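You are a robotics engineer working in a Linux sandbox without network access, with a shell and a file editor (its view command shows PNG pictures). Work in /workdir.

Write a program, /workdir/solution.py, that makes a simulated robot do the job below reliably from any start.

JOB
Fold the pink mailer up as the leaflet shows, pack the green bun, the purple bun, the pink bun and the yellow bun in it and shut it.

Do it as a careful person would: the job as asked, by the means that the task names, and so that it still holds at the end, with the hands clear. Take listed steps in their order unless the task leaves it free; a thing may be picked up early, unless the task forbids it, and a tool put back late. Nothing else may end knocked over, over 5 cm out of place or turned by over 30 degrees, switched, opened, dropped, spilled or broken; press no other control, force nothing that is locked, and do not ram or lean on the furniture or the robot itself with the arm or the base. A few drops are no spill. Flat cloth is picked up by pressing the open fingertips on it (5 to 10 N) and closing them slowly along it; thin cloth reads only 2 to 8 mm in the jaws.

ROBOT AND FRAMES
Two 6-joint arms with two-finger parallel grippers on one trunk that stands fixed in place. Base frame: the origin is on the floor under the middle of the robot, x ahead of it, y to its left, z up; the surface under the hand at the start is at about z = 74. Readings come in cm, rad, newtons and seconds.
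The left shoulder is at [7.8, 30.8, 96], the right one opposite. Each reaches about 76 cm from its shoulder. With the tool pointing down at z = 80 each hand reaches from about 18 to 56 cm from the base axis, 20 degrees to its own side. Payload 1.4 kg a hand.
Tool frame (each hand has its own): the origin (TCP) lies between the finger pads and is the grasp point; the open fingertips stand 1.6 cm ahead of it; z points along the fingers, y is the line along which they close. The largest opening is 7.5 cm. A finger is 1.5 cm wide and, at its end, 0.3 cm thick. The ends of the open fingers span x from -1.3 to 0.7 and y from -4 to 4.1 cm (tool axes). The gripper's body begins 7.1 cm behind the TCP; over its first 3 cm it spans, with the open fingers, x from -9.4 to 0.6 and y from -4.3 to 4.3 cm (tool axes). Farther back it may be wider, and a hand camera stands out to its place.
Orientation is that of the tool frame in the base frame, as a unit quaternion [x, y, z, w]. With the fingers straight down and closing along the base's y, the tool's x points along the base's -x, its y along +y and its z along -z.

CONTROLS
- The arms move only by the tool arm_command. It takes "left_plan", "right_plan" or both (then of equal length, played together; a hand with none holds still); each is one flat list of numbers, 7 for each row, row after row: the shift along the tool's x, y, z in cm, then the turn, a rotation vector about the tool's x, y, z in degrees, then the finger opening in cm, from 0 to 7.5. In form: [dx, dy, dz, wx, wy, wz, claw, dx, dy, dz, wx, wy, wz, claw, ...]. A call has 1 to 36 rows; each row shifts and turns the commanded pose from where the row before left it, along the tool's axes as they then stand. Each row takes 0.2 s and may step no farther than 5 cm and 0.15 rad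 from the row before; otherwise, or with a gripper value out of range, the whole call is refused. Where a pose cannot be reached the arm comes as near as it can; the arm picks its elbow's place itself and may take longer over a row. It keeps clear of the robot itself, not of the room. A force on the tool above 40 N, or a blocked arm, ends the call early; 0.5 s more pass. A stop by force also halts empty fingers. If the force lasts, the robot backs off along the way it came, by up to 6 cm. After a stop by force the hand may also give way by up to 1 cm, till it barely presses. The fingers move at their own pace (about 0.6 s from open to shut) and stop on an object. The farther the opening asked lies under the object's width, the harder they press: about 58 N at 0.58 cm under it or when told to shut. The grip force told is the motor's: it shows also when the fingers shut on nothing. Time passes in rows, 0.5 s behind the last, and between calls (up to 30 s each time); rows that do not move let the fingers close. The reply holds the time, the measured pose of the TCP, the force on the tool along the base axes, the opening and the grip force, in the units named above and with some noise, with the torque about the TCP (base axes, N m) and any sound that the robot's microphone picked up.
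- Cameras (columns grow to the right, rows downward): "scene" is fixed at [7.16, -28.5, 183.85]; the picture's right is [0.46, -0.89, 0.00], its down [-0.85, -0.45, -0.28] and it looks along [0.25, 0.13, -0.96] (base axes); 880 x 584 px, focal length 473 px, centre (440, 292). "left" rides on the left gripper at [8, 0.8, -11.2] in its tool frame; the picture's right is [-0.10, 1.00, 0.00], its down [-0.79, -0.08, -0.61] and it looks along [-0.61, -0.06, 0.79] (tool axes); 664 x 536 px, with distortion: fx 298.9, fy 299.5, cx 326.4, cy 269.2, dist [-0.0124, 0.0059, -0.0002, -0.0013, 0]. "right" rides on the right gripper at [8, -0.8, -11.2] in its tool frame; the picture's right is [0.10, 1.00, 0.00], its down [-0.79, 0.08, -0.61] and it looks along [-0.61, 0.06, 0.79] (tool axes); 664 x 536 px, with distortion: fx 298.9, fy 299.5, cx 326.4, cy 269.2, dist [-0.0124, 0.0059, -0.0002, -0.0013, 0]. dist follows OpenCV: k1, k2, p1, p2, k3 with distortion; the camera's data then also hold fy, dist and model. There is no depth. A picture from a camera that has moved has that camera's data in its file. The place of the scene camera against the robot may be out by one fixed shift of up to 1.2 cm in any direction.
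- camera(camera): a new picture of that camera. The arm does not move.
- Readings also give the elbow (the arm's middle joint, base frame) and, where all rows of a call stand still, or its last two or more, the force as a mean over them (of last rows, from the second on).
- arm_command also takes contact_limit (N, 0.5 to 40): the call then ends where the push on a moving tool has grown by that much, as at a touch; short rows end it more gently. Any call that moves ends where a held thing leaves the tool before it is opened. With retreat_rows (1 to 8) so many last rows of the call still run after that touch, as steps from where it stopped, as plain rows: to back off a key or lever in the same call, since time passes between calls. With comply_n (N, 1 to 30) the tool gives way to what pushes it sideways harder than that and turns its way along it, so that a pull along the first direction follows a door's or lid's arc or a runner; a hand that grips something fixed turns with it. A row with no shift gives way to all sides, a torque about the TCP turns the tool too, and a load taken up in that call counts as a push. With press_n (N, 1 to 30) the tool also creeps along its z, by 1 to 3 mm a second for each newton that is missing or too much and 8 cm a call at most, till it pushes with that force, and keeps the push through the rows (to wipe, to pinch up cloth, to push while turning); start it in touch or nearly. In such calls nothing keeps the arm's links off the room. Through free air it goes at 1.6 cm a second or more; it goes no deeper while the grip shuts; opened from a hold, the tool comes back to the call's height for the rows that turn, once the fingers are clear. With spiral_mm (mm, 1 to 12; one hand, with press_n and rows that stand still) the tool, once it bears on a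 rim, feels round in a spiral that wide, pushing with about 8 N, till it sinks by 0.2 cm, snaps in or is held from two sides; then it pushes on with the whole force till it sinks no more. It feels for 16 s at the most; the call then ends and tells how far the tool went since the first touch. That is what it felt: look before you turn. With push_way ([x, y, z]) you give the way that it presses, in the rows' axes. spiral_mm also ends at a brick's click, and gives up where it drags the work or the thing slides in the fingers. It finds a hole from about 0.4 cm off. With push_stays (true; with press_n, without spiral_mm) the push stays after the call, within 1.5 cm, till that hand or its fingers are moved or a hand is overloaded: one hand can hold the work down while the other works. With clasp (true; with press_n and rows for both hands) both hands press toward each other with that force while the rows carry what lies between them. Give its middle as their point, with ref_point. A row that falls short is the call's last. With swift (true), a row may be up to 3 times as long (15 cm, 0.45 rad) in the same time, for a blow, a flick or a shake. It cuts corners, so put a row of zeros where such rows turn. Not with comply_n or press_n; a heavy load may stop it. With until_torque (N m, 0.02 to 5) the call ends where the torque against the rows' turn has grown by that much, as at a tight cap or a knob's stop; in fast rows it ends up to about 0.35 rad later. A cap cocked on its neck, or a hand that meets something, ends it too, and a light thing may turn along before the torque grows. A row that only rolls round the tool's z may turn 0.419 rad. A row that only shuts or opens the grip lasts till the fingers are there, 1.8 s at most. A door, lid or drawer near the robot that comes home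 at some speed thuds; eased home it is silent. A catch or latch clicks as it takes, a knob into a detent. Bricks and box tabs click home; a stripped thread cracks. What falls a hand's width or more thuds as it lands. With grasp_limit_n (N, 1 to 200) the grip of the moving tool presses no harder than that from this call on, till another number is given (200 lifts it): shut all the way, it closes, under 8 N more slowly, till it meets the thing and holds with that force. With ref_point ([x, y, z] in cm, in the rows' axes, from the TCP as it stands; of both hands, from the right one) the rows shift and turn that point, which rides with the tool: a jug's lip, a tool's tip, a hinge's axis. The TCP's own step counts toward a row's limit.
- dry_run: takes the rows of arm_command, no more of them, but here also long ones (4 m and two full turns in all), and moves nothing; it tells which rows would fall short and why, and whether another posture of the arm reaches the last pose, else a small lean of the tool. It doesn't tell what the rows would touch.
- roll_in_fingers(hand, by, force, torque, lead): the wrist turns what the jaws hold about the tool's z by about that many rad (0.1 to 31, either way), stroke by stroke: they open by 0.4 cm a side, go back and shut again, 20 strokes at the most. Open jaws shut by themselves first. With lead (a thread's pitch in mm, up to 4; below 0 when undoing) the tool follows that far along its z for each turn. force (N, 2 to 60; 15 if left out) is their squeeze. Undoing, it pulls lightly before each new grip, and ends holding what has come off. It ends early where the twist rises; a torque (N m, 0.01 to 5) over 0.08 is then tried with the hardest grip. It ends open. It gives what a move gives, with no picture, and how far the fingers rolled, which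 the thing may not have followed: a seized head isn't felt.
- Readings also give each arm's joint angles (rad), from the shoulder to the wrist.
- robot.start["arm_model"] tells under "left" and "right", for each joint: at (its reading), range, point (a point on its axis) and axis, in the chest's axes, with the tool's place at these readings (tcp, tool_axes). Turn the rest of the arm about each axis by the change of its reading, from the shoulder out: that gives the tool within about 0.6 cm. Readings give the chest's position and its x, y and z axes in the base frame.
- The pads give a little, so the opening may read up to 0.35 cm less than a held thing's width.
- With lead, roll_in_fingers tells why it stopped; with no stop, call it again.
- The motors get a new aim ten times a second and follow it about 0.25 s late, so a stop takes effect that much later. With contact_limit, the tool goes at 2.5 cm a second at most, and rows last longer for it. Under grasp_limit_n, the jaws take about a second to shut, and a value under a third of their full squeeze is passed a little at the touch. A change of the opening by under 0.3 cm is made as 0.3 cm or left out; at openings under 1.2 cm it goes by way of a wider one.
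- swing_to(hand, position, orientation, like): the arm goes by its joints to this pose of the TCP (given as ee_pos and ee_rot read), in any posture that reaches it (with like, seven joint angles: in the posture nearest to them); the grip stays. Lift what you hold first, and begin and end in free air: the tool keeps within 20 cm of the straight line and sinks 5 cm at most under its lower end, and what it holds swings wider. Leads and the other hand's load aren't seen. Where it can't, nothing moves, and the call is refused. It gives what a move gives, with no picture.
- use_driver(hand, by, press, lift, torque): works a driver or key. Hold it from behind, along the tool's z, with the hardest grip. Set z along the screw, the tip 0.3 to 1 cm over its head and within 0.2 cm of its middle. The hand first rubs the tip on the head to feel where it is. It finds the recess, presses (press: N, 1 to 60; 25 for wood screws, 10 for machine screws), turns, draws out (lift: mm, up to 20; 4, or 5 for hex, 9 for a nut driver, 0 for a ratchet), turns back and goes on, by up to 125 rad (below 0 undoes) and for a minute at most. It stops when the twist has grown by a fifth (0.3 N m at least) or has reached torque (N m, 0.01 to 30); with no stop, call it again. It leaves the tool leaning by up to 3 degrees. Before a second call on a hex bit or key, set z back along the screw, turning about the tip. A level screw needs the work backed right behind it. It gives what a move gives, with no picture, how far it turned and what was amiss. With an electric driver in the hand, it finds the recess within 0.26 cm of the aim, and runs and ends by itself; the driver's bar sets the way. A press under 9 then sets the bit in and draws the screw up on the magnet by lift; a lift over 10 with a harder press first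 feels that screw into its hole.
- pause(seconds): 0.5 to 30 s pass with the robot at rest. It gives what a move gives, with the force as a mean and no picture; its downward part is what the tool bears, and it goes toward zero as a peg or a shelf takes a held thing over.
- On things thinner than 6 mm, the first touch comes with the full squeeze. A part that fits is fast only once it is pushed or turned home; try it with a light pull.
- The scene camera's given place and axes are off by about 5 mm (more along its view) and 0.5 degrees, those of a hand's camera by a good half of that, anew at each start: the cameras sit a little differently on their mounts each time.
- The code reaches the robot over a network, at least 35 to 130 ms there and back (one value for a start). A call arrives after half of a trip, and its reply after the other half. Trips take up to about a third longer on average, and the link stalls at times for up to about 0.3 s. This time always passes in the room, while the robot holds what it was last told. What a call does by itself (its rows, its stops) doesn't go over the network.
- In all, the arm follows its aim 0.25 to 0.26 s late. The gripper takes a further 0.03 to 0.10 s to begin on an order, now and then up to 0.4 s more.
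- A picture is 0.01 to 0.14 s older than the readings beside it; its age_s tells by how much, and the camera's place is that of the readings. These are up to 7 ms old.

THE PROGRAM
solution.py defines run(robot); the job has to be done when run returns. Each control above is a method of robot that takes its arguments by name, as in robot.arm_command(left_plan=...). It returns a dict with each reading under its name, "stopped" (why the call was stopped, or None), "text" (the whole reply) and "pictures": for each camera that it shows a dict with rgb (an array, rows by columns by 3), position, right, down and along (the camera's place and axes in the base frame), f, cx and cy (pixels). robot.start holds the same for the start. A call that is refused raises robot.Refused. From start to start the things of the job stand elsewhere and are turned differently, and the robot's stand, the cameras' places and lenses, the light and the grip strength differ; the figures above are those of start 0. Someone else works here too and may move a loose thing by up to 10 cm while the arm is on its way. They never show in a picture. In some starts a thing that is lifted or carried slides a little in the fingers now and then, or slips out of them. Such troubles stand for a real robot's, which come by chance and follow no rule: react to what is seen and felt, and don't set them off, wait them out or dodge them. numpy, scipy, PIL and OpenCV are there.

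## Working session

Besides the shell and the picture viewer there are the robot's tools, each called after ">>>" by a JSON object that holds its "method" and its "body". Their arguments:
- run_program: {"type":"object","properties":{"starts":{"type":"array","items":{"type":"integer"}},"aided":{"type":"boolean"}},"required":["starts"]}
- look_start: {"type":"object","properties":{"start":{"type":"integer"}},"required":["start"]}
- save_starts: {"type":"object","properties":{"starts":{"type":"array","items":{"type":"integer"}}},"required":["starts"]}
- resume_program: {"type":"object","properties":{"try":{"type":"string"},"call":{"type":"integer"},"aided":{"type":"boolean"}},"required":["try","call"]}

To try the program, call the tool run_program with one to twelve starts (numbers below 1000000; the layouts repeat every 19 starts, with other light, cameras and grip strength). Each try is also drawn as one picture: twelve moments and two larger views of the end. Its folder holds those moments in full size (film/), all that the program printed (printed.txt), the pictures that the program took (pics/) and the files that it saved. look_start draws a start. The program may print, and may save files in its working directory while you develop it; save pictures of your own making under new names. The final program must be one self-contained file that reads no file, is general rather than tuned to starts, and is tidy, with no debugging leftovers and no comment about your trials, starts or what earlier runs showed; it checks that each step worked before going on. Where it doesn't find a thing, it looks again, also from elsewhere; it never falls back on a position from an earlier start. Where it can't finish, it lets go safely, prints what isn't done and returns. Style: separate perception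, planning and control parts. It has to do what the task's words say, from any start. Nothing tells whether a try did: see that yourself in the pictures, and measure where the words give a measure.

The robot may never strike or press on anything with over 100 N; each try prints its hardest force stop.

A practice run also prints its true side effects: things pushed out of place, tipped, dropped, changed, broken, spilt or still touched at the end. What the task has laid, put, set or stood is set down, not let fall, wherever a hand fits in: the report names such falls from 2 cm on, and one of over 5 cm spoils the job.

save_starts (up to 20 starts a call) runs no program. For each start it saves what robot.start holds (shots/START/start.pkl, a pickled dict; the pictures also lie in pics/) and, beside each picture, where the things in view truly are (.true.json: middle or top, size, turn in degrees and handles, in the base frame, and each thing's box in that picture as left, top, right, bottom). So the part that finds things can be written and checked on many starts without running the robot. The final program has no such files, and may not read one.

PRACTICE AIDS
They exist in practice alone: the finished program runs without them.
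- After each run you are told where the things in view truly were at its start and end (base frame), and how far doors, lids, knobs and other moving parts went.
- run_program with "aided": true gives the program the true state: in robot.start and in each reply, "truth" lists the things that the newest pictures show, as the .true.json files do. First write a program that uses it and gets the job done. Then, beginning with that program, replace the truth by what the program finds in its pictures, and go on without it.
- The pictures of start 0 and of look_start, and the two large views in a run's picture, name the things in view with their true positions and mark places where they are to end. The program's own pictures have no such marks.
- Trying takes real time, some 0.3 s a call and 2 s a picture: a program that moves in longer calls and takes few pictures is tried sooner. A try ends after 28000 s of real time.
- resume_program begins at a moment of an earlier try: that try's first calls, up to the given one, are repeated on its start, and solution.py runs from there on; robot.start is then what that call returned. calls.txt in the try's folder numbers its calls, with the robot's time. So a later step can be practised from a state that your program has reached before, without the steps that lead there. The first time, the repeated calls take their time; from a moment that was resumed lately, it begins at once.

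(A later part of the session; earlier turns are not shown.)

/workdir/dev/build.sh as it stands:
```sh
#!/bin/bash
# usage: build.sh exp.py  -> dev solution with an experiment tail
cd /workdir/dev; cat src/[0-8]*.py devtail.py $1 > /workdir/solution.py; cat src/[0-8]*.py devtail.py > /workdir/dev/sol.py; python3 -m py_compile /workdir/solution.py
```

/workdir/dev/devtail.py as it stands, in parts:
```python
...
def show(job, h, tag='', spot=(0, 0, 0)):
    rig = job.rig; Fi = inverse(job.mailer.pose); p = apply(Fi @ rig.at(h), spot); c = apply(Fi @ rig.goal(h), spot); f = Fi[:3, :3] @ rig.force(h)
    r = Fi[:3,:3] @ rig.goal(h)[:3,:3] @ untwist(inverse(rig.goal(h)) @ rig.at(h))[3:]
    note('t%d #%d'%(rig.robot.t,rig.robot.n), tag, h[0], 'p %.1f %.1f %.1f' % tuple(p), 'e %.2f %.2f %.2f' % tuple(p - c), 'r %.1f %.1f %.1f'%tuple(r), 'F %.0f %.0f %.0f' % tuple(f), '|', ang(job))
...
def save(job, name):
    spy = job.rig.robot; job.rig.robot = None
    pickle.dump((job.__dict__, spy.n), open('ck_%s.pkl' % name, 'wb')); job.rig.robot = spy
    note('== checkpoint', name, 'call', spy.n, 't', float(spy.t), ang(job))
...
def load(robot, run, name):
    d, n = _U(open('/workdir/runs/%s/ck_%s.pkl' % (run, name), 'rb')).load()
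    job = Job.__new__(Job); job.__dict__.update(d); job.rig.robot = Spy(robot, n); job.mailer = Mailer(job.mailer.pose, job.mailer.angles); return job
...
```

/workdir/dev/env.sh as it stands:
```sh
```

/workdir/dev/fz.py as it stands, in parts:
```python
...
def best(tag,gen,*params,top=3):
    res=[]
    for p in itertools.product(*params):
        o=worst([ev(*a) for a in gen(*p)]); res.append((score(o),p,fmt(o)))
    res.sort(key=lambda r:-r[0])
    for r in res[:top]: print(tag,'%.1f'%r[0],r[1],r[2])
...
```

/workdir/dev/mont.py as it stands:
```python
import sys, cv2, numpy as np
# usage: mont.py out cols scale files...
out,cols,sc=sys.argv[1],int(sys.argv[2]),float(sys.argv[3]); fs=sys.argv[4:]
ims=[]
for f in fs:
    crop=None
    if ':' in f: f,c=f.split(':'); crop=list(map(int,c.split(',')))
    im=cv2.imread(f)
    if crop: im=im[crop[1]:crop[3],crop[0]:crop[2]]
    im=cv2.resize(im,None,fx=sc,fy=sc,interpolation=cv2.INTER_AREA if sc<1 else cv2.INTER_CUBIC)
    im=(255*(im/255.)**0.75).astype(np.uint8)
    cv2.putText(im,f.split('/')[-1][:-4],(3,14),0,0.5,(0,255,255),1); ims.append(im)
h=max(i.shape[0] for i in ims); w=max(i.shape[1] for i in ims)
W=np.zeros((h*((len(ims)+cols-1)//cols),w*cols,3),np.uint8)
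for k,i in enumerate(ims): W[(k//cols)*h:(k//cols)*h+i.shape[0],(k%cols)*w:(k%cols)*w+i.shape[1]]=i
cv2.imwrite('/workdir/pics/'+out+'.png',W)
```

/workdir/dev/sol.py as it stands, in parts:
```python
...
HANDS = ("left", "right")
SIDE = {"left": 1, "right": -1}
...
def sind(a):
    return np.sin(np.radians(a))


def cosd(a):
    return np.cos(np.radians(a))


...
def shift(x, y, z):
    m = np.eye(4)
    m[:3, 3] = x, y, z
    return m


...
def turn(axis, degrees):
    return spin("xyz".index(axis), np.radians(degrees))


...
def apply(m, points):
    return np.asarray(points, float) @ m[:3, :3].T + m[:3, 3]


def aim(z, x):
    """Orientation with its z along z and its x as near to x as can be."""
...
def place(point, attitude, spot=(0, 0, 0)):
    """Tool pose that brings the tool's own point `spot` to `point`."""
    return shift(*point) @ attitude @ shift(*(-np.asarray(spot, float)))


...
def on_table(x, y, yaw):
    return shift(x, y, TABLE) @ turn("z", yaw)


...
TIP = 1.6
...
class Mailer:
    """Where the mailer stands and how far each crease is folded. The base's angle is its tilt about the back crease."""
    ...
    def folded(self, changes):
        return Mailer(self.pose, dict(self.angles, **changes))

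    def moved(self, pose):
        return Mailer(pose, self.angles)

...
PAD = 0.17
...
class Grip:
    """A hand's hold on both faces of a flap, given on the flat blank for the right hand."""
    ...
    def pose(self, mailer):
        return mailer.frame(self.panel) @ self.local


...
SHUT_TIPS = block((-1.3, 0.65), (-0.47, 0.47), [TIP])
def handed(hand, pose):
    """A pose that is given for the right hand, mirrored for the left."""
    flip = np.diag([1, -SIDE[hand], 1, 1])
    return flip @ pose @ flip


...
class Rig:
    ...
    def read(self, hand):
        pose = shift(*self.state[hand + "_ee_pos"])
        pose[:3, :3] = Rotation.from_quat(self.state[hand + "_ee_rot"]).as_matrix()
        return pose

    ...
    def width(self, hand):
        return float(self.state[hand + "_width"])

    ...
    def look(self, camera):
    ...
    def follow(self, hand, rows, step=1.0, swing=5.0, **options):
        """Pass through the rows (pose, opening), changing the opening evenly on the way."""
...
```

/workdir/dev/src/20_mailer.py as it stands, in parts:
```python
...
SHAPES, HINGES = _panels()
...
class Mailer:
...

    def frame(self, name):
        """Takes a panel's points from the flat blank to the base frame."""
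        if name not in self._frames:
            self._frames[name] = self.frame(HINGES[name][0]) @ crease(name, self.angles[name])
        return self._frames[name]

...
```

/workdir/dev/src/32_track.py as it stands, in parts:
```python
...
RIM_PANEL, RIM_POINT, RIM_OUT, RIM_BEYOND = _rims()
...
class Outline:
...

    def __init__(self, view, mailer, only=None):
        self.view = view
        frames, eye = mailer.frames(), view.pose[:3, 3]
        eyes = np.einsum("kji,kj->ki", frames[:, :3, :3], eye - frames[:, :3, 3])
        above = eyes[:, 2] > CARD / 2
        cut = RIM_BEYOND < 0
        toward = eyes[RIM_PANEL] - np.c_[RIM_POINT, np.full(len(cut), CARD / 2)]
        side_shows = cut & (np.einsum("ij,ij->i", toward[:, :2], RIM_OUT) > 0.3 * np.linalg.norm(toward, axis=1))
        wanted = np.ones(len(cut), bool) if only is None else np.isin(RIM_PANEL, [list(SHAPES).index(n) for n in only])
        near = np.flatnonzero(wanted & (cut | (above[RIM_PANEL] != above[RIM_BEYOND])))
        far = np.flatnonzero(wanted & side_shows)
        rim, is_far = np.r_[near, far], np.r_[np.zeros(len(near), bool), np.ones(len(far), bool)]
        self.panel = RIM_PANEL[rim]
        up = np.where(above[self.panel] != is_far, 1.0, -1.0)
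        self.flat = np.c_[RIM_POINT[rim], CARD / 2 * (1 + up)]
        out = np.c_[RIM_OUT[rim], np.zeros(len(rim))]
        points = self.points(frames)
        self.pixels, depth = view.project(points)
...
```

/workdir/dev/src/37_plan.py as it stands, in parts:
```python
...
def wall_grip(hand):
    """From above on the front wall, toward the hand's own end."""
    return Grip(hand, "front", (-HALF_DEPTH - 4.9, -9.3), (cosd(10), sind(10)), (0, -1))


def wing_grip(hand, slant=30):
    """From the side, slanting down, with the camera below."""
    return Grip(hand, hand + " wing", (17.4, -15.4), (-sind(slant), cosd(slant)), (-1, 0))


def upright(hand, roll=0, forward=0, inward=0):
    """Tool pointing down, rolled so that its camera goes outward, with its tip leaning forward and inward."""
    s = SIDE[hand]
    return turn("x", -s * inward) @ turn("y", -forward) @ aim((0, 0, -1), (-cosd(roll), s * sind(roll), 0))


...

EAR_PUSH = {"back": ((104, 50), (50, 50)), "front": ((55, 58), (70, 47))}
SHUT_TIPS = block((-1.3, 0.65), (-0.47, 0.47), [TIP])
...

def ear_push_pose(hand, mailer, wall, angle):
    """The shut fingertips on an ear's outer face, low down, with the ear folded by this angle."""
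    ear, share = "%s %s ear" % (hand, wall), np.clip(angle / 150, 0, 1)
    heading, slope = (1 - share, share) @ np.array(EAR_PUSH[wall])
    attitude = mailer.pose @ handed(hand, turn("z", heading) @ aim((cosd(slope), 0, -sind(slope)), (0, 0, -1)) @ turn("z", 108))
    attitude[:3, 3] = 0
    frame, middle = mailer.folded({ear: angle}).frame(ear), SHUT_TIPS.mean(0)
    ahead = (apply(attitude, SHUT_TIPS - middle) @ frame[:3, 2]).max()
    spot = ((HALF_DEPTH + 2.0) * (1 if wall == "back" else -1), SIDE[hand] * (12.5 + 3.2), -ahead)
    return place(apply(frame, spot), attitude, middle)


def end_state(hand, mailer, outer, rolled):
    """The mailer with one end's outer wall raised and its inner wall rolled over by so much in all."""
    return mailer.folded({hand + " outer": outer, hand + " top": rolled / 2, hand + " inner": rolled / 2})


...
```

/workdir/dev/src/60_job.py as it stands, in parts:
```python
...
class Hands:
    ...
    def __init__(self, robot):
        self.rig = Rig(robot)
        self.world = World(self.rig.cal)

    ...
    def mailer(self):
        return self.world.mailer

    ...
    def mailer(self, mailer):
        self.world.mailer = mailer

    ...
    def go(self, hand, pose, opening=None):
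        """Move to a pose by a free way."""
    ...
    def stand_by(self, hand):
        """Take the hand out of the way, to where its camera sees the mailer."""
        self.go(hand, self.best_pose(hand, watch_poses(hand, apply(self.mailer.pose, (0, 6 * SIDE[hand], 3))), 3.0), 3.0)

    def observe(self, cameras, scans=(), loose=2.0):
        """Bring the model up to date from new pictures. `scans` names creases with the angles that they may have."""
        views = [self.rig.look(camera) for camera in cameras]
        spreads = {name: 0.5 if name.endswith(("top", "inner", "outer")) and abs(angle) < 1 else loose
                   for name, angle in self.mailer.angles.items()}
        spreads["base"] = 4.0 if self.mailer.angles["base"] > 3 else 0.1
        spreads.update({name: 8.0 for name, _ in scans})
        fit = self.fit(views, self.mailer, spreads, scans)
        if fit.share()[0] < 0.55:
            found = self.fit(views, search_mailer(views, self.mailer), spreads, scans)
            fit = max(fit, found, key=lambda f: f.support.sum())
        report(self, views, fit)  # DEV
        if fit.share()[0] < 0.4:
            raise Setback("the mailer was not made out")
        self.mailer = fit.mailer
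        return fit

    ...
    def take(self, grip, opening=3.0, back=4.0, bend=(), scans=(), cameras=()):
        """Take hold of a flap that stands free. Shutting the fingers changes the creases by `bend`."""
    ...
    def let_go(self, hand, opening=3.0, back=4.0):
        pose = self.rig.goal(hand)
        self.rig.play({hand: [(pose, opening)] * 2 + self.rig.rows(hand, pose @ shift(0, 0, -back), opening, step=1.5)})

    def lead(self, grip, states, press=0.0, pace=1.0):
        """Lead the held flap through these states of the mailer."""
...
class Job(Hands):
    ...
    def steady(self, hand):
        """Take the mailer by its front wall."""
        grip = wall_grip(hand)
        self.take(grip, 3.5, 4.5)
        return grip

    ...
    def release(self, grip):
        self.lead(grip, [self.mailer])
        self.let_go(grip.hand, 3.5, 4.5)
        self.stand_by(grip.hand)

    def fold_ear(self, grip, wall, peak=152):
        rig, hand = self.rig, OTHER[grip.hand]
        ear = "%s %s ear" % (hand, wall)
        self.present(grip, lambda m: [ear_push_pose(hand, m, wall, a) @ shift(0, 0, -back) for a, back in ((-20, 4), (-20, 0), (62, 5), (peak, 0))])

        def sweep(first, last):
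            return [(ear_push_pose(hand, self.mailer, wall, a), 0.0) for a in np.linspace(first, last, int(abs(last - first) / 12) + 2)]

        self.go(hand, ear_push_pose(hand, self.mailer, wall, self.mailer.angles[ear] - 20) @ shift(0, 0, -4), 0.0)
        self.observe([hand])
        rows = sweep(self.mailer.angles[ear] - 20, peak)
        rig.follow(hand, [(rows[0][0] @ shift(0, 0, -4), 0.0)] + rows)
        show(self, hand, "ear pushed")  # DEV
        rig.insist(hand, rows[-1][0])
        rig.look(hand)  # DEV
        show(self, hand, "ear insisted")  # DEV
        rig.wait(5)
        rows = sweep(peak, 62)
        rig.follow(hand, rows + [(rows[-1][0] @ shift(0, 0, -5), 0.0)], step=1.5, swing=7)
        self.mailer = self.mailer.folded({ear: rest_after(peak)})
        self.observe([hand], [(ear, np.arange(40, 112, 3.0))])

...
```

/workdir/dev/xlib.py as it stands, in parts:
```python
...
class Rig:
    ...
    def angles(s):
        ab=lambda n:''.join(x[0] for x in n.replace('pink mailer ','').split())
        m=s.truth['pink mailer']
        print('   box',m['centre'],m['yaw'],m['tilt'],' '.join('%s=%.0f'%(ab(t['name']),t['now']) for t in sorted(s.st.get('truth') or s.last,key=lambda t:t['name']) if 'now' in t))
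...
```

>>> {"method": "resume_program", "body": {"try": "041_start10", "call": 247, "aided": true}}

```text
start 10: the program ran to its end; ended at 464 s after 11 calls; force stops 0; side effects: bun mailer front is still touched; bun mailer left side is still touched; bun mailer left inner is still touched; picture: runs/044_start10/film.png
truly, at the start (base frame, cm): pink mailer middle [41.0, 1.7, 74.1], turned -106.0 degrees; green bun middle [75.7, 27.8, 76.0], turned 62.0 degrees; pink mailer inside top [41.4, 1.6, 74.3], turned -106.0 degrees; purple bun middle [49.6, 37.4, 76.0], turned -148.0 degrees; pink bun middle [64.3, -37.5, 76.0], turned -14.0 degrees; yellow bun middle [57.8, -24.8, 76.0], turned -115.0 degrees; pink mailer right front ear middle [29.1, -10.2, 74.1], turned to -0.0 degrees (shut 90.0, open 0.0); pink mailer right outer wall middle [36.6, -13.7, 74.1], turned to -0.0 degrees (shut 90.0, open 0.0); pink mailer right wall top middle [35.6, -17.0, 74.1], turned to -0.0 degrees (shut 90.0, open 0.0); pink mailer right inner wall middle [34.7, -20.3, 74.1], turned to -0.0 degrees (shut 90.0, open 0.0); pink mailer front wall middle [33.1, 4.0, 74.1], turned to 0.0 degrees (shut 90.0, open 0.0); pink mailer left front ear middle [37.3, 18.1, 74.1], turned to -0.0 degrees (shut 90.0, open 0.0); pink mailer right back ear middle [44.8, -14.7, 74.1], turned to 0.0 degrees (shut 90.0, open 0.0); pink mailer left outer wall middle [45.5, 17.1, 74.1], turned to -0.0 degrees (shut 90.0, open 0.0); pink mailer back wall middle [49.0, -0.6, 74.1], turned to -0.0 degrees (shut 90.0, open 0.0); pink mailer left wall top middle [46.4, 20.4, 74.1], turned to -0.0 degrees (shut 90.0, open 0.0)
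truly, at the end (base frame, cm): pink mailer middle [41.0, -1.0, 74.1], turned -88.0 degrees; green bun middle [75.7, 27.8, 76.0], turned 62.0 degrees; pink mailer inside top [41.4, -0.9, 74.3], turned -88.0 degrees; purple bun middle [49.6, 37.4, 76.0], turned -148.0 degrees; pink bun middle [64.3, -37.5, 76.0], turned -14.0 degrees; yellow bun middle [57.8, -24.8, 76.0], turned -115.0 degrees; pink mailer left front ear middle [37.4, 11.4, 77.2], turned to 90.0 degrees (shut 90.0, open 0.0); pink mailer left outer wall middle [40.4, 11.8, 77.3], turned to 90.4 degrees (shut 90.0, open 0.0); pink mailer left inner wall middle [40.5, 11.2, 77.3], turned to 87.6 degrees (shut 90.0, open 0.0); pink mailer left wall top middle [40.4, 11.5, 80.4], turned to 92.9 degrees (shut 90.0, open 0.0); pink mailer right front ear middle [38.5, -13.6, 77.2], turned to 89.4 degrees (shut 90.0, open 0.0); pink mailer left back ear middle [43.4, 11.7, 77.2], turned to 90.0 degrees (shut 90.0, open 0.0); pink mailer right inner wall middle [41.5, -13.1, 77.4], turned to 88.6 degrees (shut 90.0, open 0.0); pink mailer right wall top middle [41.5, -13.5, 80.4], turned to 90.7 degrees (shut 90.0, open 0.0); pink mailer right outer wall middle [41.5, -13.8, 77.3], turned to 89.5 degrees (shut 90.0, open 0.0); pink mailer front wall middle [35.7, -1.2, 77.3], turned to 87.9 degrees (shut 90.0, open 0.0)
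truly, parts that move: pink mailer right front ear turns from 90 (shut) to 0 (open) degrees: -0 at the start, -0 to 89.4 on the way, 89.4 at the end; pink mailer right outer wall turns from 90 (shut) to 0 (open) degrees: -0 at the start, -0 to 89.5 on the way, 89.5 at the end; pink mailer right wall top turns from 90 (shut) to 0 (open) degrees: -0 at the start, -0 to 90.8 on the way, 90.7 at the end; pink mailer right inner wall turns from 90 (shut) to 0 (open) degrees: -0 at the start, -0 to 88.6 on the way, 88.6 at the end; pink mailer front wall turns from 90 (shut) to 0 (open) degrees: 0 at the start, 0 to 88.1 on the way, 87.9 at the end; pink mailer left front ear turns from 90 (shut) to 0 (open) degrees: -0 at the start, -0 to 90 on the way, 90 at the end; pink mailer right back ear turns from 90 (shut) to 0 (open) degrees: 0 at the start, 0 to 89.4 on the way, 89.4 at the end; pink mailer left outer wall turns from 90 (shut) to 0 (open) degrees: -0 at the start, -0 to 90.4 on the way, 90.4 at the end
```

```bash
cd /workdir; d=$(ls -d runs/* | tail -1); echo $d; grep -v '^cal' $d/log.txt | cut -c1-250
```

```text
runs/044_start10
t449 #249 open w 1.67 g 0.0 False l p -1.7 12.6 4.1 e -0.44 -0.09 -0.39 r 0.2 0.8 -0.3 F 0 -0 -1 | (41.0 -1.0 2) fw=87.9 lfe=89.5 liw=106.6 low=89.7 lwt=69.6 rfe=89.4 riw=88.6 row=89.5 rwt=90.8
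t451 #250 shut w 0.88 g 22.6 False l p -1.7 12.6 4.1 e -0.45 -0.05 -0.37 r -0.2 1.1 -0.1 F 1 -0 -0 | (40.9 -0.9 3) fw=88.1 lfe=89.5 liw=110.9 low=90.0 lwt=69.1 rfe=89.4 riw=88.6 row=89.5 rwt=90.8
t452 #251 dz 0.9 w 0.88 g 22.1 False l p -1.7 12.7 3.9 e -0.46 -0.01 -0.04 r -0.1 1.1 -0.2 F -2 1 12 | (41.0 -1.0 3) fw=87.8 lfe=89.6 liw=110.9 low=90.1 lwt=69.2 rfe=89.4 riw=88.6 row=89.5 rwt=90.8
t454 #252 dz 0.4 w 0.88 g 22.9 False l p -1.7 12.7 3.8 e -0.43 0.04 0.32 r 0.1 0.8 -0.4 F -7 2 24 | (41.0 -1.0 3) fw=87.7 lfe=89.8 liw=108.2 low=90.3 lwt=72.0 rfe=89.4 riw=88.6 row=89.5 rwt=90.8
  !! call 253 ['heard: click']
t455 #253 dz 0.0 w 0.88 g 23.1 True l p -1.8 12.8 3.4 e -0.54 0.12 0.35 r 0.4 1.0 -0.4 F -10 3 29 | (41.0 -1.0 3) fw=87.7 lfe=89.8 liw=100.2 low=90.3 lwt=80.1 rfe=89.4 riw=88.6 row=89.5 rwt=90.8
t456 #254 dz -0.4 w 0.92 g 24.7 False l p -1.8 12.8 3.1 e -0.57 0.16 0.46 r 0.7 1.0 -0.5 F -11 3 34 | (41.0 -1.0 3) fw=87.7 lfe=89.9 liw=94.1 low=90.3 lwt=86.4 rfe=89.4 riw=88.6 row=89.5 rwt=90.8
t457 #255 dz -0.7 w 0.92 g 23.9 False l p -1.7 12.8 2.9 e -0.49 0.14 0.59 r 0.9 0.9 -0.4 F -12 3 34 | (41.0 -1.0 2) fw=87.7 lfe=90.0 liw=89.8 low=90.4 lwt=90.7 rfe=89.4 riw=88.6 row=89.5 rwt=90.8
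t460 #256 dz 1.4 w 0.88 g 24.0 False l p -1.5 12.6 3.8 e -0.26 -0.02 -0.67 r -0.1 0.7 -0.4 F 0 -1 -1 | (41.0 -1.0 3) fw=88.1 lfe=89.4 liw=88.9 low=89.6 lwt=91.6 rfe=89.4 riw=88.6 row=89.5 rwt=90.7
t461 #257 dz 0.4 w 0.88 g 23.7 False l p -1.6 12.7 3.4 e -0.33 0.01 -0.04 r -0.0 0.7 -0.4 F -4 2 15 | (41.0 -1.0 3) fw=87.9 lfe=89.5 liw=88.9 low=90.0 lwt=91.6 rfe=89.4 riw=88.6 row=89.5 rwt=90.7
t463 #258 dz -0.7 w 0.92 g 23.4 False l p -1.7 12.8 2.8 e -0.49 0.13 0.49 r 0.8 1.0 -0.4 F -12 4 32 | (41.0 -1.0 2) fw=87.9 lfe=90.0 liw=87.6 low=90.4 lwt=92.8 rfe=89.4 riw=88.6 row=89.5 rwt=90.7
```

```bash
cd /workdir/dev; . env.sh; cat > /tmp/f2.py <<'EOF'
from fz import *
TRAY={'front':88,'back':88}
for s in HANDS: TRAY.update({s+' front ear':90,s+' back ear':90,s+' outer':90,s+' top':90,s+' inner':90})
def wg(hand,slant,X=17.6,Y=15.6): return Grip(hand, hand + " wing", (X, -Y), (-sind(slant), cosd(slant)), (-1, 0))
def gen(x,y,yaw,sl,lid):
    g=wg('right',sl); m=Mailer(on_table(x,y,yaw),TRAY)
    return [('right',mm,g.pose(mm)) for mm in [m.folded({'right wing':a,'lid':lid*a/145}) for a in (0,50,100,125,145)]]
best('wing',gen,(34,38,42),(-20,-10,0),(0,15,30),(25,35,45),(-10,0,15),top=12)
def gen(x,y,yaw,sl,lid):
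    g=wg('right',sl); m=Mailer(on_table(x,y,yaw),TRAY)
    return [('right',mm,g.pose(mm)) for mm in [m.folded({'right wing':a,'lid':lid*a/145}) for a in (0,50,100,125,145)]]
best('wing centred',gen,(34,38,42),(0,),(0,),(25,35,45),(-10,0,15,30),top=5)
EOF
time python3 /tmp/f2.py
```

```text
wing 0.5 (42, 0, 0, 25, 0) hand 0.1 arm 0.5 j4 0.5
wing 0.3 (34, 0, 15, 25, 15) hand -0.2 arm 0.4 j6 0.6
wing 0.1 (34, -10, 0, 35, -10) hand -0.4 arm 0.2 j6 0.9
wing 0.1 (42, -10, 0, 35, -10) hand -0.4 arm 1.1 j6 1.3
wing 0.1 (38, 0, 15, 35, 15) hand -0.4 arm 0.5 j4 1.3
wing 0.1 (38, -10, 0, 35, -10) hand -0.4 arm 0.7 j6 1.1
wing 0.1 (42, -10, 0, 35, 0) hand -0.4 arm 0.7 j6 1.3
wing 0.1 (38, 0, 15, 35, -10) hand -0.4 arm 1.2 j4 1.3
wing 0.1 (42, -10, 0, 35, 15) hand -0.4 arm 0.2 j6 1.3
wing 0.1 (34, 0, 15, 35, -10) hand -0.4 arm 0.7 j6 1.6
wing 0.1 (34, 0, 15, 35, 0) hand -0.4 arm 0.3 j6 1.6
wing 0.1 (38, -10, 0, 35, 0) hand -0.4 arm 0.2 j6 1.1
wing centred 0.5 (42, 0, 0, 25, 0) hand 0.1 arm 0.5 j4 0.5
wing centred -0.0 (34, 0, 0, 25, -10) hand 0.1 arm 0.6 j4 -0.0
wing centred -0.1 (38, 0, 0, 25, -10) hand 0.1 arm 0.2 j4 -0.1
wing centred -0.1 (38, 0, 0, 25, 0) hand 0.1 arm 1.1 j6 -0.1
wing centred -0.1 (34, 0, 0, 35, 0) stand 2.3 hand -0.4 arm -0.1 j6 0.3
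real	0m1.864s
user	0m1.865s
sys	0m0.124s
```

```bash
cd /workdir/dev; . env.sh; cat > /tmp/f2.py <<'EOF'
from fz import *
TRAY={'front':88,'back':88}
for s in HANDS: TRAY.update({s+' front ear':90,s+' back ear':90,s+' outer':90,s+' top':90,s+' inner':90})
W={'left wing':85,'right wing':85}
def tg(hand,slant,Y=7.0): return Grip(hand,'tuck',(25.4,-Y),(-cosd(slant),sind(slant)),(0,-1))
for peak in (115,130):
  def gen(x,y,yaw,sl,lid):
    g=tg('right',sl); m=Mailer(on_table(x,y,yaw),dict(TRAY,**W))
    return [('right',mm,g.pose(mm)) for mm in [m.folded({'tuck':a,'lid':lid*a/peak}) for a in (0,50,90,peak)]]
  best('tuck %d'%peak,gen,(34,38,42),(-10,0,10),(-20,0,20),(20,35,50,65),(0,10),top=8)
def push(hand,m,angle,h0,h1,s0,s1,roll):
    flap=hand+' wing'; share=np.clip(angle/150,0,1)
    heading, slope = (1 - share, share) @ np.array(((h0,s0),(h1,s1)))
    attitude = m.pose @ handed(hand, turn("z", heading) @ aim((cosd(slope), 0, -sind(slope)), (0, 0, -1)) @ turn("z", roll))
    attitude[:3, 3] = 0
    frame, middle = m.folded({flap: angle}).frame(flap), SHUT_TIPS.mean(0)
    ahead = (apply(attitude, SHUT_TIPS - middle) @ frame[:3, 2]).max()
    return place(apply(frame, (17.2,SIDE[hand]*15.6,-ahead)), attitude, middle)
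def gen(x,y,yaw,h0,h1,s0,s1,roll):
    m=Mailer(on_table(x,y,yaw),TRAY); o=(tg('left',35).pose(m),0)
    return [('right',m.folded({'right wing':max(a,0)}),push('right',m,a,h0,h1,s0,s1,roll),0,o) for a in (-20,0,50,100,145)]+[('left',m,o[0])]
best('wing',gen,(34,40),(0,),(0,),(95,104),(35,50),(30,50),(30,50),(0,60,108),top=12)
EOF
time python3 /tmp/f2.py
```

```text
tuck 115 -2.3 (42, 10, 0, 65, 0) hand -0.8 j4 -2.3
tuck 115 -2.5 (38, 10, 20, 65, 0) hand -0.8 j4 -2.5
tuck 115 -2.6 (42, 10, -20, 65, 0) stand 0.7 hand -0.8 j4 -2.6
tuck 115 -2.9 (42, 10, 0, 50, 0) hand 0.2 j4 -2.9
tuck 115 -2.9 (42, 10, -20, 50, 0) stand 0.2 hand 0.2 j4 -2.9
tuck 115 -3.0 (38, 10, 0, 65, 0) stand 2.2 hand -0.8 j4 -3.0
tuck 115 -3.0 (42, 10, 0, 35, 0) table 1.9 stand 2.1 hand 0.6 j4 -3.0
tuck 115 -3.1 (42, 10, -20, 35, 0) table 1.3 stand 0.4 hand 0.6 j4 -3.1
tuck 130 -3.0 (42, 10, 0, 65, 0) table 0.6 hand -0.9 j4 -3.0
tuck 130 -3.4 (42, 10, -20, 65, 0) table 1.0 stand 0.7 hand -0.9 j4 -3.4
tuck 130 -3.5 (38, 10, 20, 65, 0) table -0.6 hand -0.9 j4 -3.5
tuck 130 -3.6 (42, 10, 0, 65, 10) table -1.9 hand -0.9 j4 -3.6
tuck 130 -3.7 (42, 10, 0, 50, 0) table -1.9 hand -2.2 arm 2.0 j4 -3.7
tuck 130 -3.7 (38, 10, 0, 65, 0) table 0.7 stand 2.2 hand -0.9 j4 -3.7
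tuck 130 -3.8 (42, 10, -20, 65, 10) table -1.4 stand -0.2 hand -0.9 j4 -3.8
tuck 130 -3.9 (42, 10, -20, 50, 0) table -1.9 stand 0.2 hand -2.2 arm 2.0 j4 -3.9
wing 2.0 (34, 0, 0, 104, 35, 50, 50, 108) hand 1.7 j6 2.0
wing 2.0 (34, 0, 0, 95, 35, 30, 50, 108) hand 1.6 j6 2.0
wing 2.0 (40, 0, 0, 95, 35, 30, 30, 108) hand 1.6 j4 2.0
wing 2.0 (40, 0, 0, 95, 35, 30, 50, 108) hand 1.6 j4 2.0
wing 2.0 (40, 0, 0, 95, 50, 30, 30, 108) hand 1.6 j4 2.0
wing 1.9 (34, 0, 0, 104, 50, 50, 30, 108) hand 1.7 j3 1.9
wing 1.9 (34, 0, 0, 95, 50, 30, 30, 108) hand 1.6 j3 1.9
wing 1.8 (40, 0, 0, 95, 50, 30, 50, 108) hand 1.3 j4 2.0
wing 1.8 (34, 0, 0, 95, 50, 30, 50, 108) hand 1.3 j5 2.9
wing 1.8 (40, 0, 0, 95, 35, 50, 30, 108) hand 1.3 j6 2.0
wing 1.8 (40, 0, 0, 95, 35, 50, 50, 108) hand 1.3 j6 2.3
wing 1.8 (40, 0, 0, 95, 50, 50, 30, 108) hand 1.3 j4 2.4
real	0m2.978s
user	0m3.039s
sys	0m0.092s
```

```bash
cd /workdir/dev; . env.sh; python3 - <<'EOF'
import re
p='src/37_plan.py'; s=open(p).read()
a=s.index('EAR_PUSH = {'); b=s.index('SHUT_TIPS')
s=s[:a]+'''PUSHES = {"back ear": ((7.15, 15.7), (104, 50), (50, 50)), "front ear": ((-7.15, 15.7), (55, 58), (70, 47)),
          "wing": ((16.6, 15.6), (100, 45), (45, 40))}
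'''+s[b:]
a=s.index('def ear_push_pose'); b=s.index('def end_state')
s=s[:a]+'''def touch_pose(frame, spot, attitude):
    """The shut fingertips against a panel's outer face, at a spot given on the flat blank."""
    attitude, middle = shift(*-attitude[:3, 3]) @ attitude, SHUT_TIPS.mean(0)
    ahead = (apply(attitude, SHUT_TIPS - middle) @ frame[:3, 2]).max()
    return place(apply(frame, (*spot, -ahead)), attitude, middle)


def push_pose(hand, mailer, kind, angle):
    """On an ear or a wing that is folded by this angle. The table gives the spot, and the tool's heading and slope at first and last."""
    flap, share = hand + " " + kind, np.clip(angle / 150, 0, 1)
    (x, y), first, last = PUSHES[kind]
    heading, slope = (1 - share, share) @ np.array([first, last])
    attitude = handed(hand, turn("z", heading) @ aim((cosd(slope), 0, -sind(slope)), (0, 0, -1)) @ turn("z", 108))
    return touch_pose(mailer.folded({flap: angle}).frame(flap), (x, SIDE[hand] * y), mailer.pose @ attitude)


def tuck_push_pose(hand, mailer, angle):
    attitude = mailer.pose @ upright(hand, 90, np.clip(angle / 6, 0, 20), 10)
    return touch_pose(mailer.folded({"tuck": angle}).frame("tuck"), (25.8, -2 * SIDE[hand]), attitude)


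def shut_row(hand, mailer, lid, tuck, on_lid, on_tuck, along=0.0):
    """One fingertip on the lid and the other on the tuck, so far from the crease between them."""
    state = Mailer(np.eye(4), dict(mailer.angles, lid=lid, tuck=tuck))
    rear = apply(state.frame("lid"), (21.41 - on_lid, along, 0))
    front = apply(state.frame("tuck"), (21.41 + on_tuck, along, 0))
    lean = np.degrees(np.arctan2(rear[2] - front[2], rear[0] - front[0]))
    return mailer.pose @ place((rear + front) / 2, upright(hand, 90, lean), (-0.3, 0, TIP)), np.linalg.norm(rear - front) - 2 * PAD


'''+s[b:]
open(p,'w').write(s)
p='src/60_job.py'; s=open(p).read()
s=s.replace('def fold_ear(self, grip, wall, peak=152):','def fold_flap(self, grip, kind, peak=152):').replace('ear = "%s %s ear" % (hand, wall)\n        self.present','ear = hand + " " + kind\n        self.present').replace('ear_push_pose(hand, m, wall,','push_pose(hand, m, kind,').replace('ear_push_pose(hand, self.mailer, wall,','push_pose(hand, self.mailer, kind,')
open(p,'w').write(s)
EOF
cat >> devtail.py <<'EOF'
def resync(job, robot, n):
    rig=job.rig; rig.state=robot.start; rig.robot.n=n
    for h in HANDS: rig.aim[h]=rig.read(h); rig.opening[h]=0.0 if rig.width(h)<0.7 else min(7.5,rig.width(h))
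EOF
cat > x1.py <<'EOF'
@guarded
def run(robot):
    job=load(robot,'041_start10','tray'); rig=job.rig; resync(job,robot,258); h='left'
    job.mailer=job.mailer.folded({'left outer':90,'left back ear':90})
    job.let_go(h,2.5,8); job.stand_by(h)
    g=wall_grip('right'); job.lead(g,[job.mailer.moved(on_table(37,0,0))],press=-0.1)
    job.release(g); job.observe([*HANDS,'scene']); save(job,'tray')
    g=wing_grip('right'); job.take(g); hand='left'
    job.go(hand,shift(0,0,3)@tuck_push_pose(hand,job.mailer,-20),0.0); job.observe([hand])
    for a0,a1 in ((-20,30),(30,60),(60,90),(90,118)):
        rig.follow(hand,[(tuck_push_pose(hand,job.mailer,a),0.0) for a in np.linspace(a0,a1,4)]); rig.look('right'); rig.look('scene'); show(job,hand,'tuck %d'%a1)
    rows=[(tuck_push_pose(hand,job.mailer,a),0.0) for a in np.linspace(118,45,7)]
    rig.follow(hand,rows+[(shift(0,0,4)@rows[-1][0],0.0)])
    job.mailer=job.mailer.folded({'tuck':62}); job.stand_by(hand); job.observe([hand,'scene'],[('tuck',np.arange(30,90,3.0))])
    job.let_go('right'); job.stand_by('right'); job.observe([*HANDS,'scene']); save(job,'tuck')
    g=job.steady('right'); job.fold_flap(g,'wing',150); job.stand_by('left'); job.observe(['left','scene']); save(job,'wing1')
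EOF
./build.sh x1.py; cat > /tmp/f2.py <<'EOF'
from fz import *
TRAY={'front':88,'back':88}
for s in HANDS: TRAY.update({s+' front ear':90,s+' back ear':90,s+' outer':90,s+' top':90,s+' inner':90})
def gen(x,y,yaw):
    m=Mailer(on_table(x,y,yaw),TRAY); o=(wing_grip('left').pose(m),0)
    return [('right',m.folded({'tuck':max(a,0)}),tuck_push_pose('right',m,a),0,o) for a in (-20,0,50,90,120)]+[('left',m,o[0])]
best('tuck',gen,(34,37,40),(-8,0,8),(-10,0,10),top=5)
def gen(x,y,yaw):
    m=Mailer(on_table(x,y,yaw),dict(TRAY,tuck=65)); o=(wall_grip('left').pose(m),0)
    return [('right',m.folded({'right wing':max(a,0)}),push_pose('right',m,'wing',a),0,o) for a in (-20,0,50,100,150)]+[('left',m,o[0])]
best('wing',gen,(34,37,40),(-8,0,8),(-10,0,10),top=5)
EOF
python3 /tmp/f2.py
```

```text
tuck 1.2 (34, -8, -10) hand 1.1 other arm 2.5 j4 1.2
tuck 1.0 (34, -8, 0) hand 1.1 other arm 2.5 j4 1.0
tuck 0.8 (34, -8, 10) hand 1.1 other arm 2.5 j4 0.8
tuck 0.7 (37, -8, -10) hand 1.1 other arm 2.5 j4 0.7
tuck 0.4 (37, -8, 0) hand 1.1 other arm 2.5 j4 0.4
wing 0.9 (34, 0, 10) hand 0.4 arm 1.2 j4 1.1
wing 0.9 (34, -8, 0) hand 0.4 arm 0.9 j4 1.6
wing 0.7 (37, -8, 0) hand 0.4 arm 0.7 j4 1.1
wing 0.6 (34, 8, 10) hand 0.4 arm 0.6 j4 1.9
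wing 0.5 (34, 0, 0) hand 0.4 arm 0.5 j3 2.3
```

```bash
cd /workdir/dev; . env.sh; sed -i 's/def wing_grip(hand, slant=30)/def wing_grip(hand, slant=42)/' src/37_plan.py; ./build.sh x1.py; python3 /tmp/f2.py | head -5
```

```text
tuck 0.6 (34, -8, -10) hand 1.1 other arm 0.6 j4 1.2
tuck 0.6 (34, -8, 0) hand 1.1 other arm 0.6 j4 1.0
tuck 0.6 (34, -8, 10) hand 1.1 other arm 0.6 j4 0.8
tuck 0.6 (37, -8, -10) hand 1.1 other arm 0.6 j4 0.7
tuck 0.4 (37, -8, 0) hand 1.1 other arm 0.6 j4 0.4
```

>>> {"method": "resume_program", "body": {"try": "044_start10", "call": 258, "aided": true}}

```text
start 10: the program ran to its end; ended at 479 s after 11 calls; force stops 0; side effects: none; picture: runs/045_start10/film.png
truly, at the start (base frame, cm): pink mailer middle [41.0, 1.7, 74.1], turned -106.0 degrees; green bun middle [75.7, 27.8, 76.0], turned 62.0 degrees; pink mailer inside top [41.4, 1.6, 74.3], turned -106.0 degrees; purple bun middle [49.6, 37.4, 76.0], turned -148.0 degrees; pink bun middle [64.3, -37.5, 76.0], turned -14.0 degrees; yellow bun middle [57.8, -24.8, 76.0], turned -115.0 degrees; pink mailer right front ear middle [29.1, -10.2, 74.1], turned to -0.0 degrees (shut 90.0, open 0.0); pink mailer right outer wall middle [36.6, -13.7, 74.1], turned to -0.0 degrees (shut 90.0, open 0.0); pink mailer right wall top middle [35.6, -17.0, 74.1], turned to -0.0 degrees (shut 90.0, open 0.0); pink mailer right inner wall middle [34.7, -20.3, 74.1], turned to -0.0 degrees (shut 90.0, open 0.0); pink mailer front wall middle [33.1, 4.0, 74.1], turned to 0.0 degrees (shut 90.0, open 0.0); pink mailer left front ear middle [37.3, 18.1, 74.1], turned to -0.0 degrees (shut 90.0, open 0.0); pink mailer right back ear middle [44.8, -14.7, 74.1], turned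 to 0.0 degrees (shut 90.0, open 0.0); pink mailer left outer wall middle [45.5, 17.1, 74.1], turned to -0.0 degrees (shut 90.0, open 0.0); pink mailer back wall middle [49.0, -0.6, 74.1], turned to -0.0 degrees (shut 90.0, open 0.0); pink mailer left wall top middle [46.4, 20.4, 74.1], turned to -0.0 degrees (shut 90.0, open 0.0)
truly, at the end (base frame, cm): pink mailer middle [39.7, -0.1, 74.1], turned -90.0 degrees; green bun middle [75.7, 27.8, 76.0], turned 62.0 degrees; pink mailer inside top [40.1, -0.1, 74.3], turned -90.0 degrees; purple bun middle [49.6, 37.4, 76.0], turned -148.0 degrees; pink bun middle [64.3, -37.5, 76.0], turned -14.0 degrees; yellow bun middle [57.8, -24.8, 76.0], turned -115.0 degrees; pink mailer right lid wing middle [44.9, -14.1, 85.4], turned to 1.3 degrees (shut 90.0, open 0.0); pink mailer right wall top middle [39.7, -12.7, 80.4], turned to 90.7 degrees (shut 90.0, open 0.0); pink mailer right outer wall middle [39.7, -13.0, 77.3], turned to 89.6 degrees (shut 90.0, open 0.0); pink mailer right inner wall middle [39.7, -12.3, 77.4], turned to 88.6 degrees (shut 90.0, open 0.0); pink mailer lid middle [45.0, -0.1, 85.4], turned to 0.4 degrees (shut 90.0, open 0.0); pink mailer tuck flap middle [45.0, -0.1, 93.2], turned to -0.1 degrees (shut 90.0, open 0.0); pink mailer back wall middle [44.9, -0.1, 77.3], turned to 89.3 degrees (shut 90.0, open 0.0); pink mailer left lid wing middle [44.9, 13.9, 85.4], turned to 0.3 degrees (shut 90.0, open 0.0); pink mailer left wall top middle [39.7, 12.4, 80.4], turned to 91.9 degrees (shut 90.0, open 0.0); pink mailer front wall middle [34.5, -0.1, 77.3], turned to 89.2 degrees (shut 90.0, open 0.0)
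truly, parts that move: pink mailer right front ear turns from 90 (shut) to 0 (open) degrees: -0 at the start, -0 to 89.4 on the way, 89.4 at the end; pink mailer right outer wall turns from 90 (shut) to 0 (open) degrees: -0 at the start, -0 to 89.6 on the way, 89.6 at the end; pink mailer right wall top turns from 90 (shut) to 0 (open) degrees: -0 at the start, -0 to 90.8 on the way, 90.7 at the end; pink mailer right inner wall turns from 90 (shut) to 0 (open) degrees: -0 at the start, -0 to 88.6 on the way, 88.6 at the end; pink mailer front wall turns from 90 (shut) to 0 (open) degrees: 0 at the start, 0 to 89.2 on the way, 89.2 at the end; pink mailer left front ear turns from 90 (shut) to 0 (open) degrees: -0 at the start, -0 to 90 on the way, 89.4 at the end; pink mailer right back ear turns from 90 (shut) to 0 (open) degrees: 0 at the start, 0 to 89.4 on the way, 89.4 at the end; pink mailer left outer wall turns from 90 (shut) to 0 (open) degrees: -0 at the start, -0 to 90.4 on the way, 89.6 at the end
```

```bash
cd /workdir; d=$(ls -d runs/* | tail -1); echo $d; grep -v '^cal' $d/log.txt | cut -c1-300
```

```text
runs/045_start10
best pose left 0 1.50
t469 #261 led w 0.24 r p -4.1 -9.3 5.0 e 0.90 -0.02 -0.19 r 0.6 -2.3 0.6 F 3 -3 10 | (39.7 -0.1 0 tilt1) bw=89.2 fw=89.2 rbe=89.4 rfe=89.4 riw=88.6 rlw=1.3 row=89.6 rwt=90.7
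t469 #262 led w 0.24 r p -4.2 -9.3 5.0 e 0.88 -0.03 -0.09 r 0.6 -2.3 0.6 F 3 -2 10 | (39.7 -0.1 0 tilt1) bw=89.2 fw=89.2 rbe=89.4 rfe=89.4 riw=88.6 rlw=1.3 row=89.6 rwt=90.7
best pose right 0 1.50
t473 #267 see lrs 38.07 0.09 0.0 moved [1.07 0.09 0.01] share 0.56/769 f=91 b=89 lfe=86 lbe=88 lo=84 lt=91 li=89 rfe=91 rbe=87 ro=89 rt=89 ri=90 | (39.7 -0.1 0) liw=87.5 low=89.6 lwt=91.9 riw=88.6 rlw=1.3 row=89.6 rwt=90.7
== checkpoint tray call 267 t 473.40 (39.7 -0.1 0) liw=87.5 low=89.6 lwt=91.9 riw=88.6 rlw=1.3 row=89.6 rwt=90.7
t479 #269 see r 38.35 0.30 -0.2 moved [ 0.27  0.21 -0.16] share 0.38/213 f=87 b=91 lfe=86 lbe=87 lo=86 lt=91 li=89 rfe=91 rbe=86 ro=87 rt=90 ri=90 | (39.7 -0.1 0) bw=89.3 fw=89.2 lwt=91.9 riw=88.6 rlw=1.3 row=89.6 rwt=90.7
Traceback (most recent call last):
  File "solution.py", line 1774, in run
    try: f(robot)
         ~^^^^^^^
  File "solution.py", line 1809, in run
    g=wing_grip('right'); job.take(g); hand='left'
                          ~~~~~~~~^^^
  File "solution.py", line 1479, in take
    self.observe([hand, *cameras], scans)
    ~~~~~~~~~~~~^^^^^^^^^^^^^^^^^^^^^^^^^
  File "solution.py", line 1439, in observe
    raise Setback("the mailer was not made out")
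solmod.Setback: the mailer was not made out
```

```bash
cd /workdir/dev; . env.sh; R=/workdir/runs/045_start10; python3 mont.py m 2 1.0 $R/fit_269_right.jpg $R/fit_267_right.jpg $R/fit_267_left.jpg $R/fit_267_scene.jpg:110,50,774,584
```

```text
(no output)
```

View /workdir/pics/m.png

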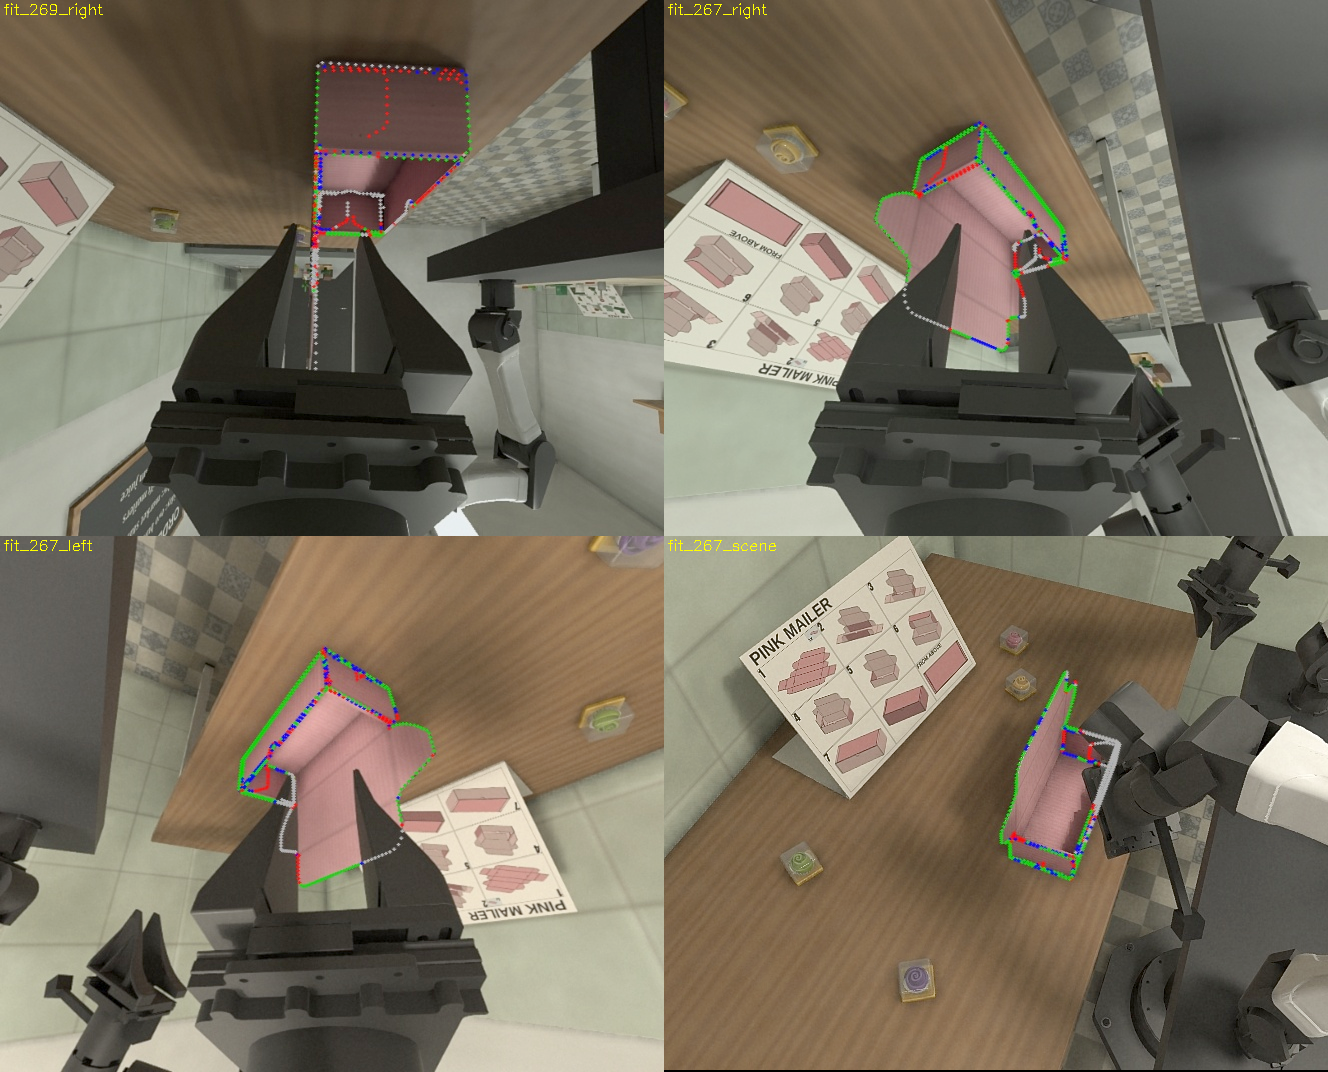

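```bash
cd /workdir/dev; . env.sh; python3 - <<'EOF'
p='src/20_mailer.py'; s=open(p).read()
s=s.replace('''    def frame(self, name):
        """Takes''','''    def locked(self):
        """The panels of the ends that are rolled over."""
        return [name for name in SHAPES for side in HANDS if name.startswith(side) and not name.endswith("wing")
                and self.angles[side + " top"] + self.angles[side + " inner"] > 170]

    def frame(self, name):
        """Takes''')
open(p,'w').write(s)
p='src/32_track.py'; s=open(p).read()
s=s.replace('''        wanted = np.ones(len(cut), bool) if only is None else np.isin(RIM_PANEL, [list(SHAPES).index(n) for n in only])
''','''        tucked = [name for name in mailer.locked() if name.endswith("ear")]
        wanted = np.isin(RIM_PANEL, [list(SHAPES).index(name) for name in only if name not in tucked])
''').replace('def __init__(self, view, mailer, only=None):','def __init__(self, view, mailer, only=SHAPES):')
open(p,'w').write(s)
p='src/60_job.py'; s=open(p).read()
s=s.replace('''                   for name, angle in self.mailer.angles.items()}
''','''                   for name, angle in self.mailer.angles.items() if name not in self.mailer.locked()}
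''')
open(p,'w').write(s)
EOF
cat > x1.py <<'EOF'
@guarded
def run(robot):
    job=load(robot,'045_start10','tray'); rig=job.rig
    job.mailer=job.mailer.folded({n:90 for n in job.mailer.locked()})
    g=wing_grip('right'); job.take(g); hand='left'
    job.go(hand,shift(0,0,3)@tuck_push_pose(hand,job.mailer,-20),0.0); job.observe([hand])
    for a0,a1 in ((-20,30),(30,60),(60,90),(90,118)):
        rig.follow(hand,[(tuck_push_pose(hand,job.mailer,a),0.0) for a in np.linspace(a0,a1,4)]); rig.look('right'); rig.look('scene'); show(job,hand,'tuck %d'%a1)
    rows=[(tuck_push_pose(hand,job.mailer,a),0.0) for a in np.linspace(118,45,7)]
    rig.follow(hand,rows+[(shift(0,0,4)@rows[-1][0],0.0)])
    job.mailer=job.mailer.folded({'tuck':62}); job.stand_by(hand); job.observe([hand,'scene'],[('tuck',np.arange(30,90,3.0))])
    job.let_go('right'); job.stand_by('right'); job.observe([*HANDS,'scene']); save(job,'tuck')
    g=job.steady('right'); job.fold_flap(g,'wing',150); job.stand_by('left'); job.observe(['left','scene']); save(job,'wing1')
EOF
./build.sh x1.py
```

```text
(no output)
```

>>> {"method": "resume_program", "body": {"try": "045_start10", "call": 267, "aided": true}}

```text
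start 10: the program ran to its end; ended at 482 s after 4 calls; force stops 0; side effects: bun mailer right dust is still touched; picture: runs/046_start10/film.png
truly, at the start (base frame, cm): pink mailer middle [41.0, 1.7, 74.1], turned -106.0 degrees; green bun middle [75.7, 27.8, 76.0], turned 62.0 degrees; pink mailer inside top [41.4, 1.6, 74.3], turned -106.0 degrees; purple bun middle [49.6, 37.4, 76.0], turned -148.0 degrees; pink bun middle [64.3, -37.5, 76.0], turned -14.0 degrees; yellow bun middle [57.8, -24.8, 76.0], turned -115.0 degrees; pink mailer right front ear middle [29.1, -10.2, 74.1], turned to -0.0 degrees (shut 90.0, open 0.0); pink mailer right outer wall middle [36.6, -13.7, 74.1], turned to -0.0 degrees (shut 90.0, open 0.0); pink mailer right wall top middle [35.6, -17.0, 74.1], turned to -0.0 degrees (shut 90.0, open 0.0); pink mailer right inner wall middle [34.7, -20.3, 74.1], turned to -0.0 degrees (shut 90.0, open 0.0); pink mailer front wall middle [33.1, 4.0, 74.1], turned to 0.0 degrees (shut 90.0, open 0.0); pink mailer left front ear middle [37.3, 18.1, 74.1], turned to -0.0 degrees (shut 90.0, open 0.0); pink mailer right back ear middle [44.8, -14.7, 74.1], turned to 0.0 degrees (shut 90.0, open 0.0); pink mailer left outer wall middle [45.5, 17.1, 74.1], turned to -0.0 degrees (shut 90.0, open 0.0); pink mailer back wall middle [49.0, -0.6, 74.1], turned to -0.0 degrees (shut 90.0, open 0.0); pink mailer left wall top middle [46.4, 20.4, 74.1], turned to -0.0 degrees (shut 90.0, open 0.0)
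truly, at the end (base frame, cm): pink mailer middle [39.4, 0.0, 74.3], turned -91.0 degrees; green bun middle [75.7, 27.8, 76.0], turned 62.0 degrees; pink mailer inside top [39.8, 0.0, 74.4], turned -91.0 degrees; purple bun middle [49.6, 37.4, 76.0], turned -148.0 degrees; pink bun middle [64.3, -37.5, 76.0], turned -14.0 degrees; yellow bun middle [57.8, -24.8, 76.0], turned -115.0 degrees; pink mailer right lid wing middle [44.7, -14.1, 85.4], turned to -0.5 degrees (shut 90.0, open 0.0); pink mailer right wall top middle [39.2, -12.5, 80.6], turned to 90.7 degrees (shut 90.0, open 0.0); pink mailer right back ear middle [42.1, -12.6, 77.3], turned to 89.4 degrees (shut 90.0, open 0.0); pink mailer right outer wall middle [39.1, -12.8, 77.5], turned to 89.6 degrees (shut 90.0, open 0.0); pink mailer right inner wall middle [39.2, -12.1, 77.5], turned to 88.7 degrees (shut 90.0, open 0.0); pink mailer lid middle [45.0, -0.1, 85.4], turned to -0.2 degrees (shut 90.0, open 0.0); pink mailer tuck flap middle [45.3, -0.1, 93.2], turned to -0.1 degrees (shut 90.0, open 0.0); pink mailer back wall middle [44.6, -0.1, 77.3], turned to 89.4 degrees (shut 90.0, open 0.0); pink mailer front wall middle [34.3, 0.1, 77.6], turned to 89.3 degrees (shut 90.0, open 0.0); pink mailer left lid wing middle [45.3, 13.9, 85.4], turned to 0.3 degrees (shut 90.0, open 0.0)
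truly, parts that move: pink mailer right front ear turns from 90 (shut) to 0 (open) degrees: -0 at the start, -0 to 89.4 on the way, 89.4 at the end; pink mailer right outer wall turns from 90 (shut) to 0 (open) degrees: -0 at the start, -0 to 89.6 on the way, 89.6 at the end; pink mailer right wall top turns from 90 (shut) to 0 (open) degrees: -0 at the start, -0 to 90.7 on the way, 90.7 at the end; pink mailer right inner wall turns from 90 (shut) to 0 (open) degrees: -0 at the start, -0 to 88.7 on the way, 88.7 at the end; pink mailer front wall turns from 90 (shut) to 0 (open) degrees: 0 at the start, 0 to 89.3 on the way, 89.3 at the end; pink mailer left front ear turns from 90 (shut) to 0 (open) degrees: -0 at the start, -0 to 90 on the way, 89.4 at the end; pink mailer right back ear turns from 90 (shut) to 0 (open) degrees: 0 at the start, 0 to 89.4 on the way, 89.4 at the end; pink mailer left outer wall turns from 90 (shut) to 0 (open) degrees: -0 at the start, -0 to 90.4 on the way, 89.6 at the end
```

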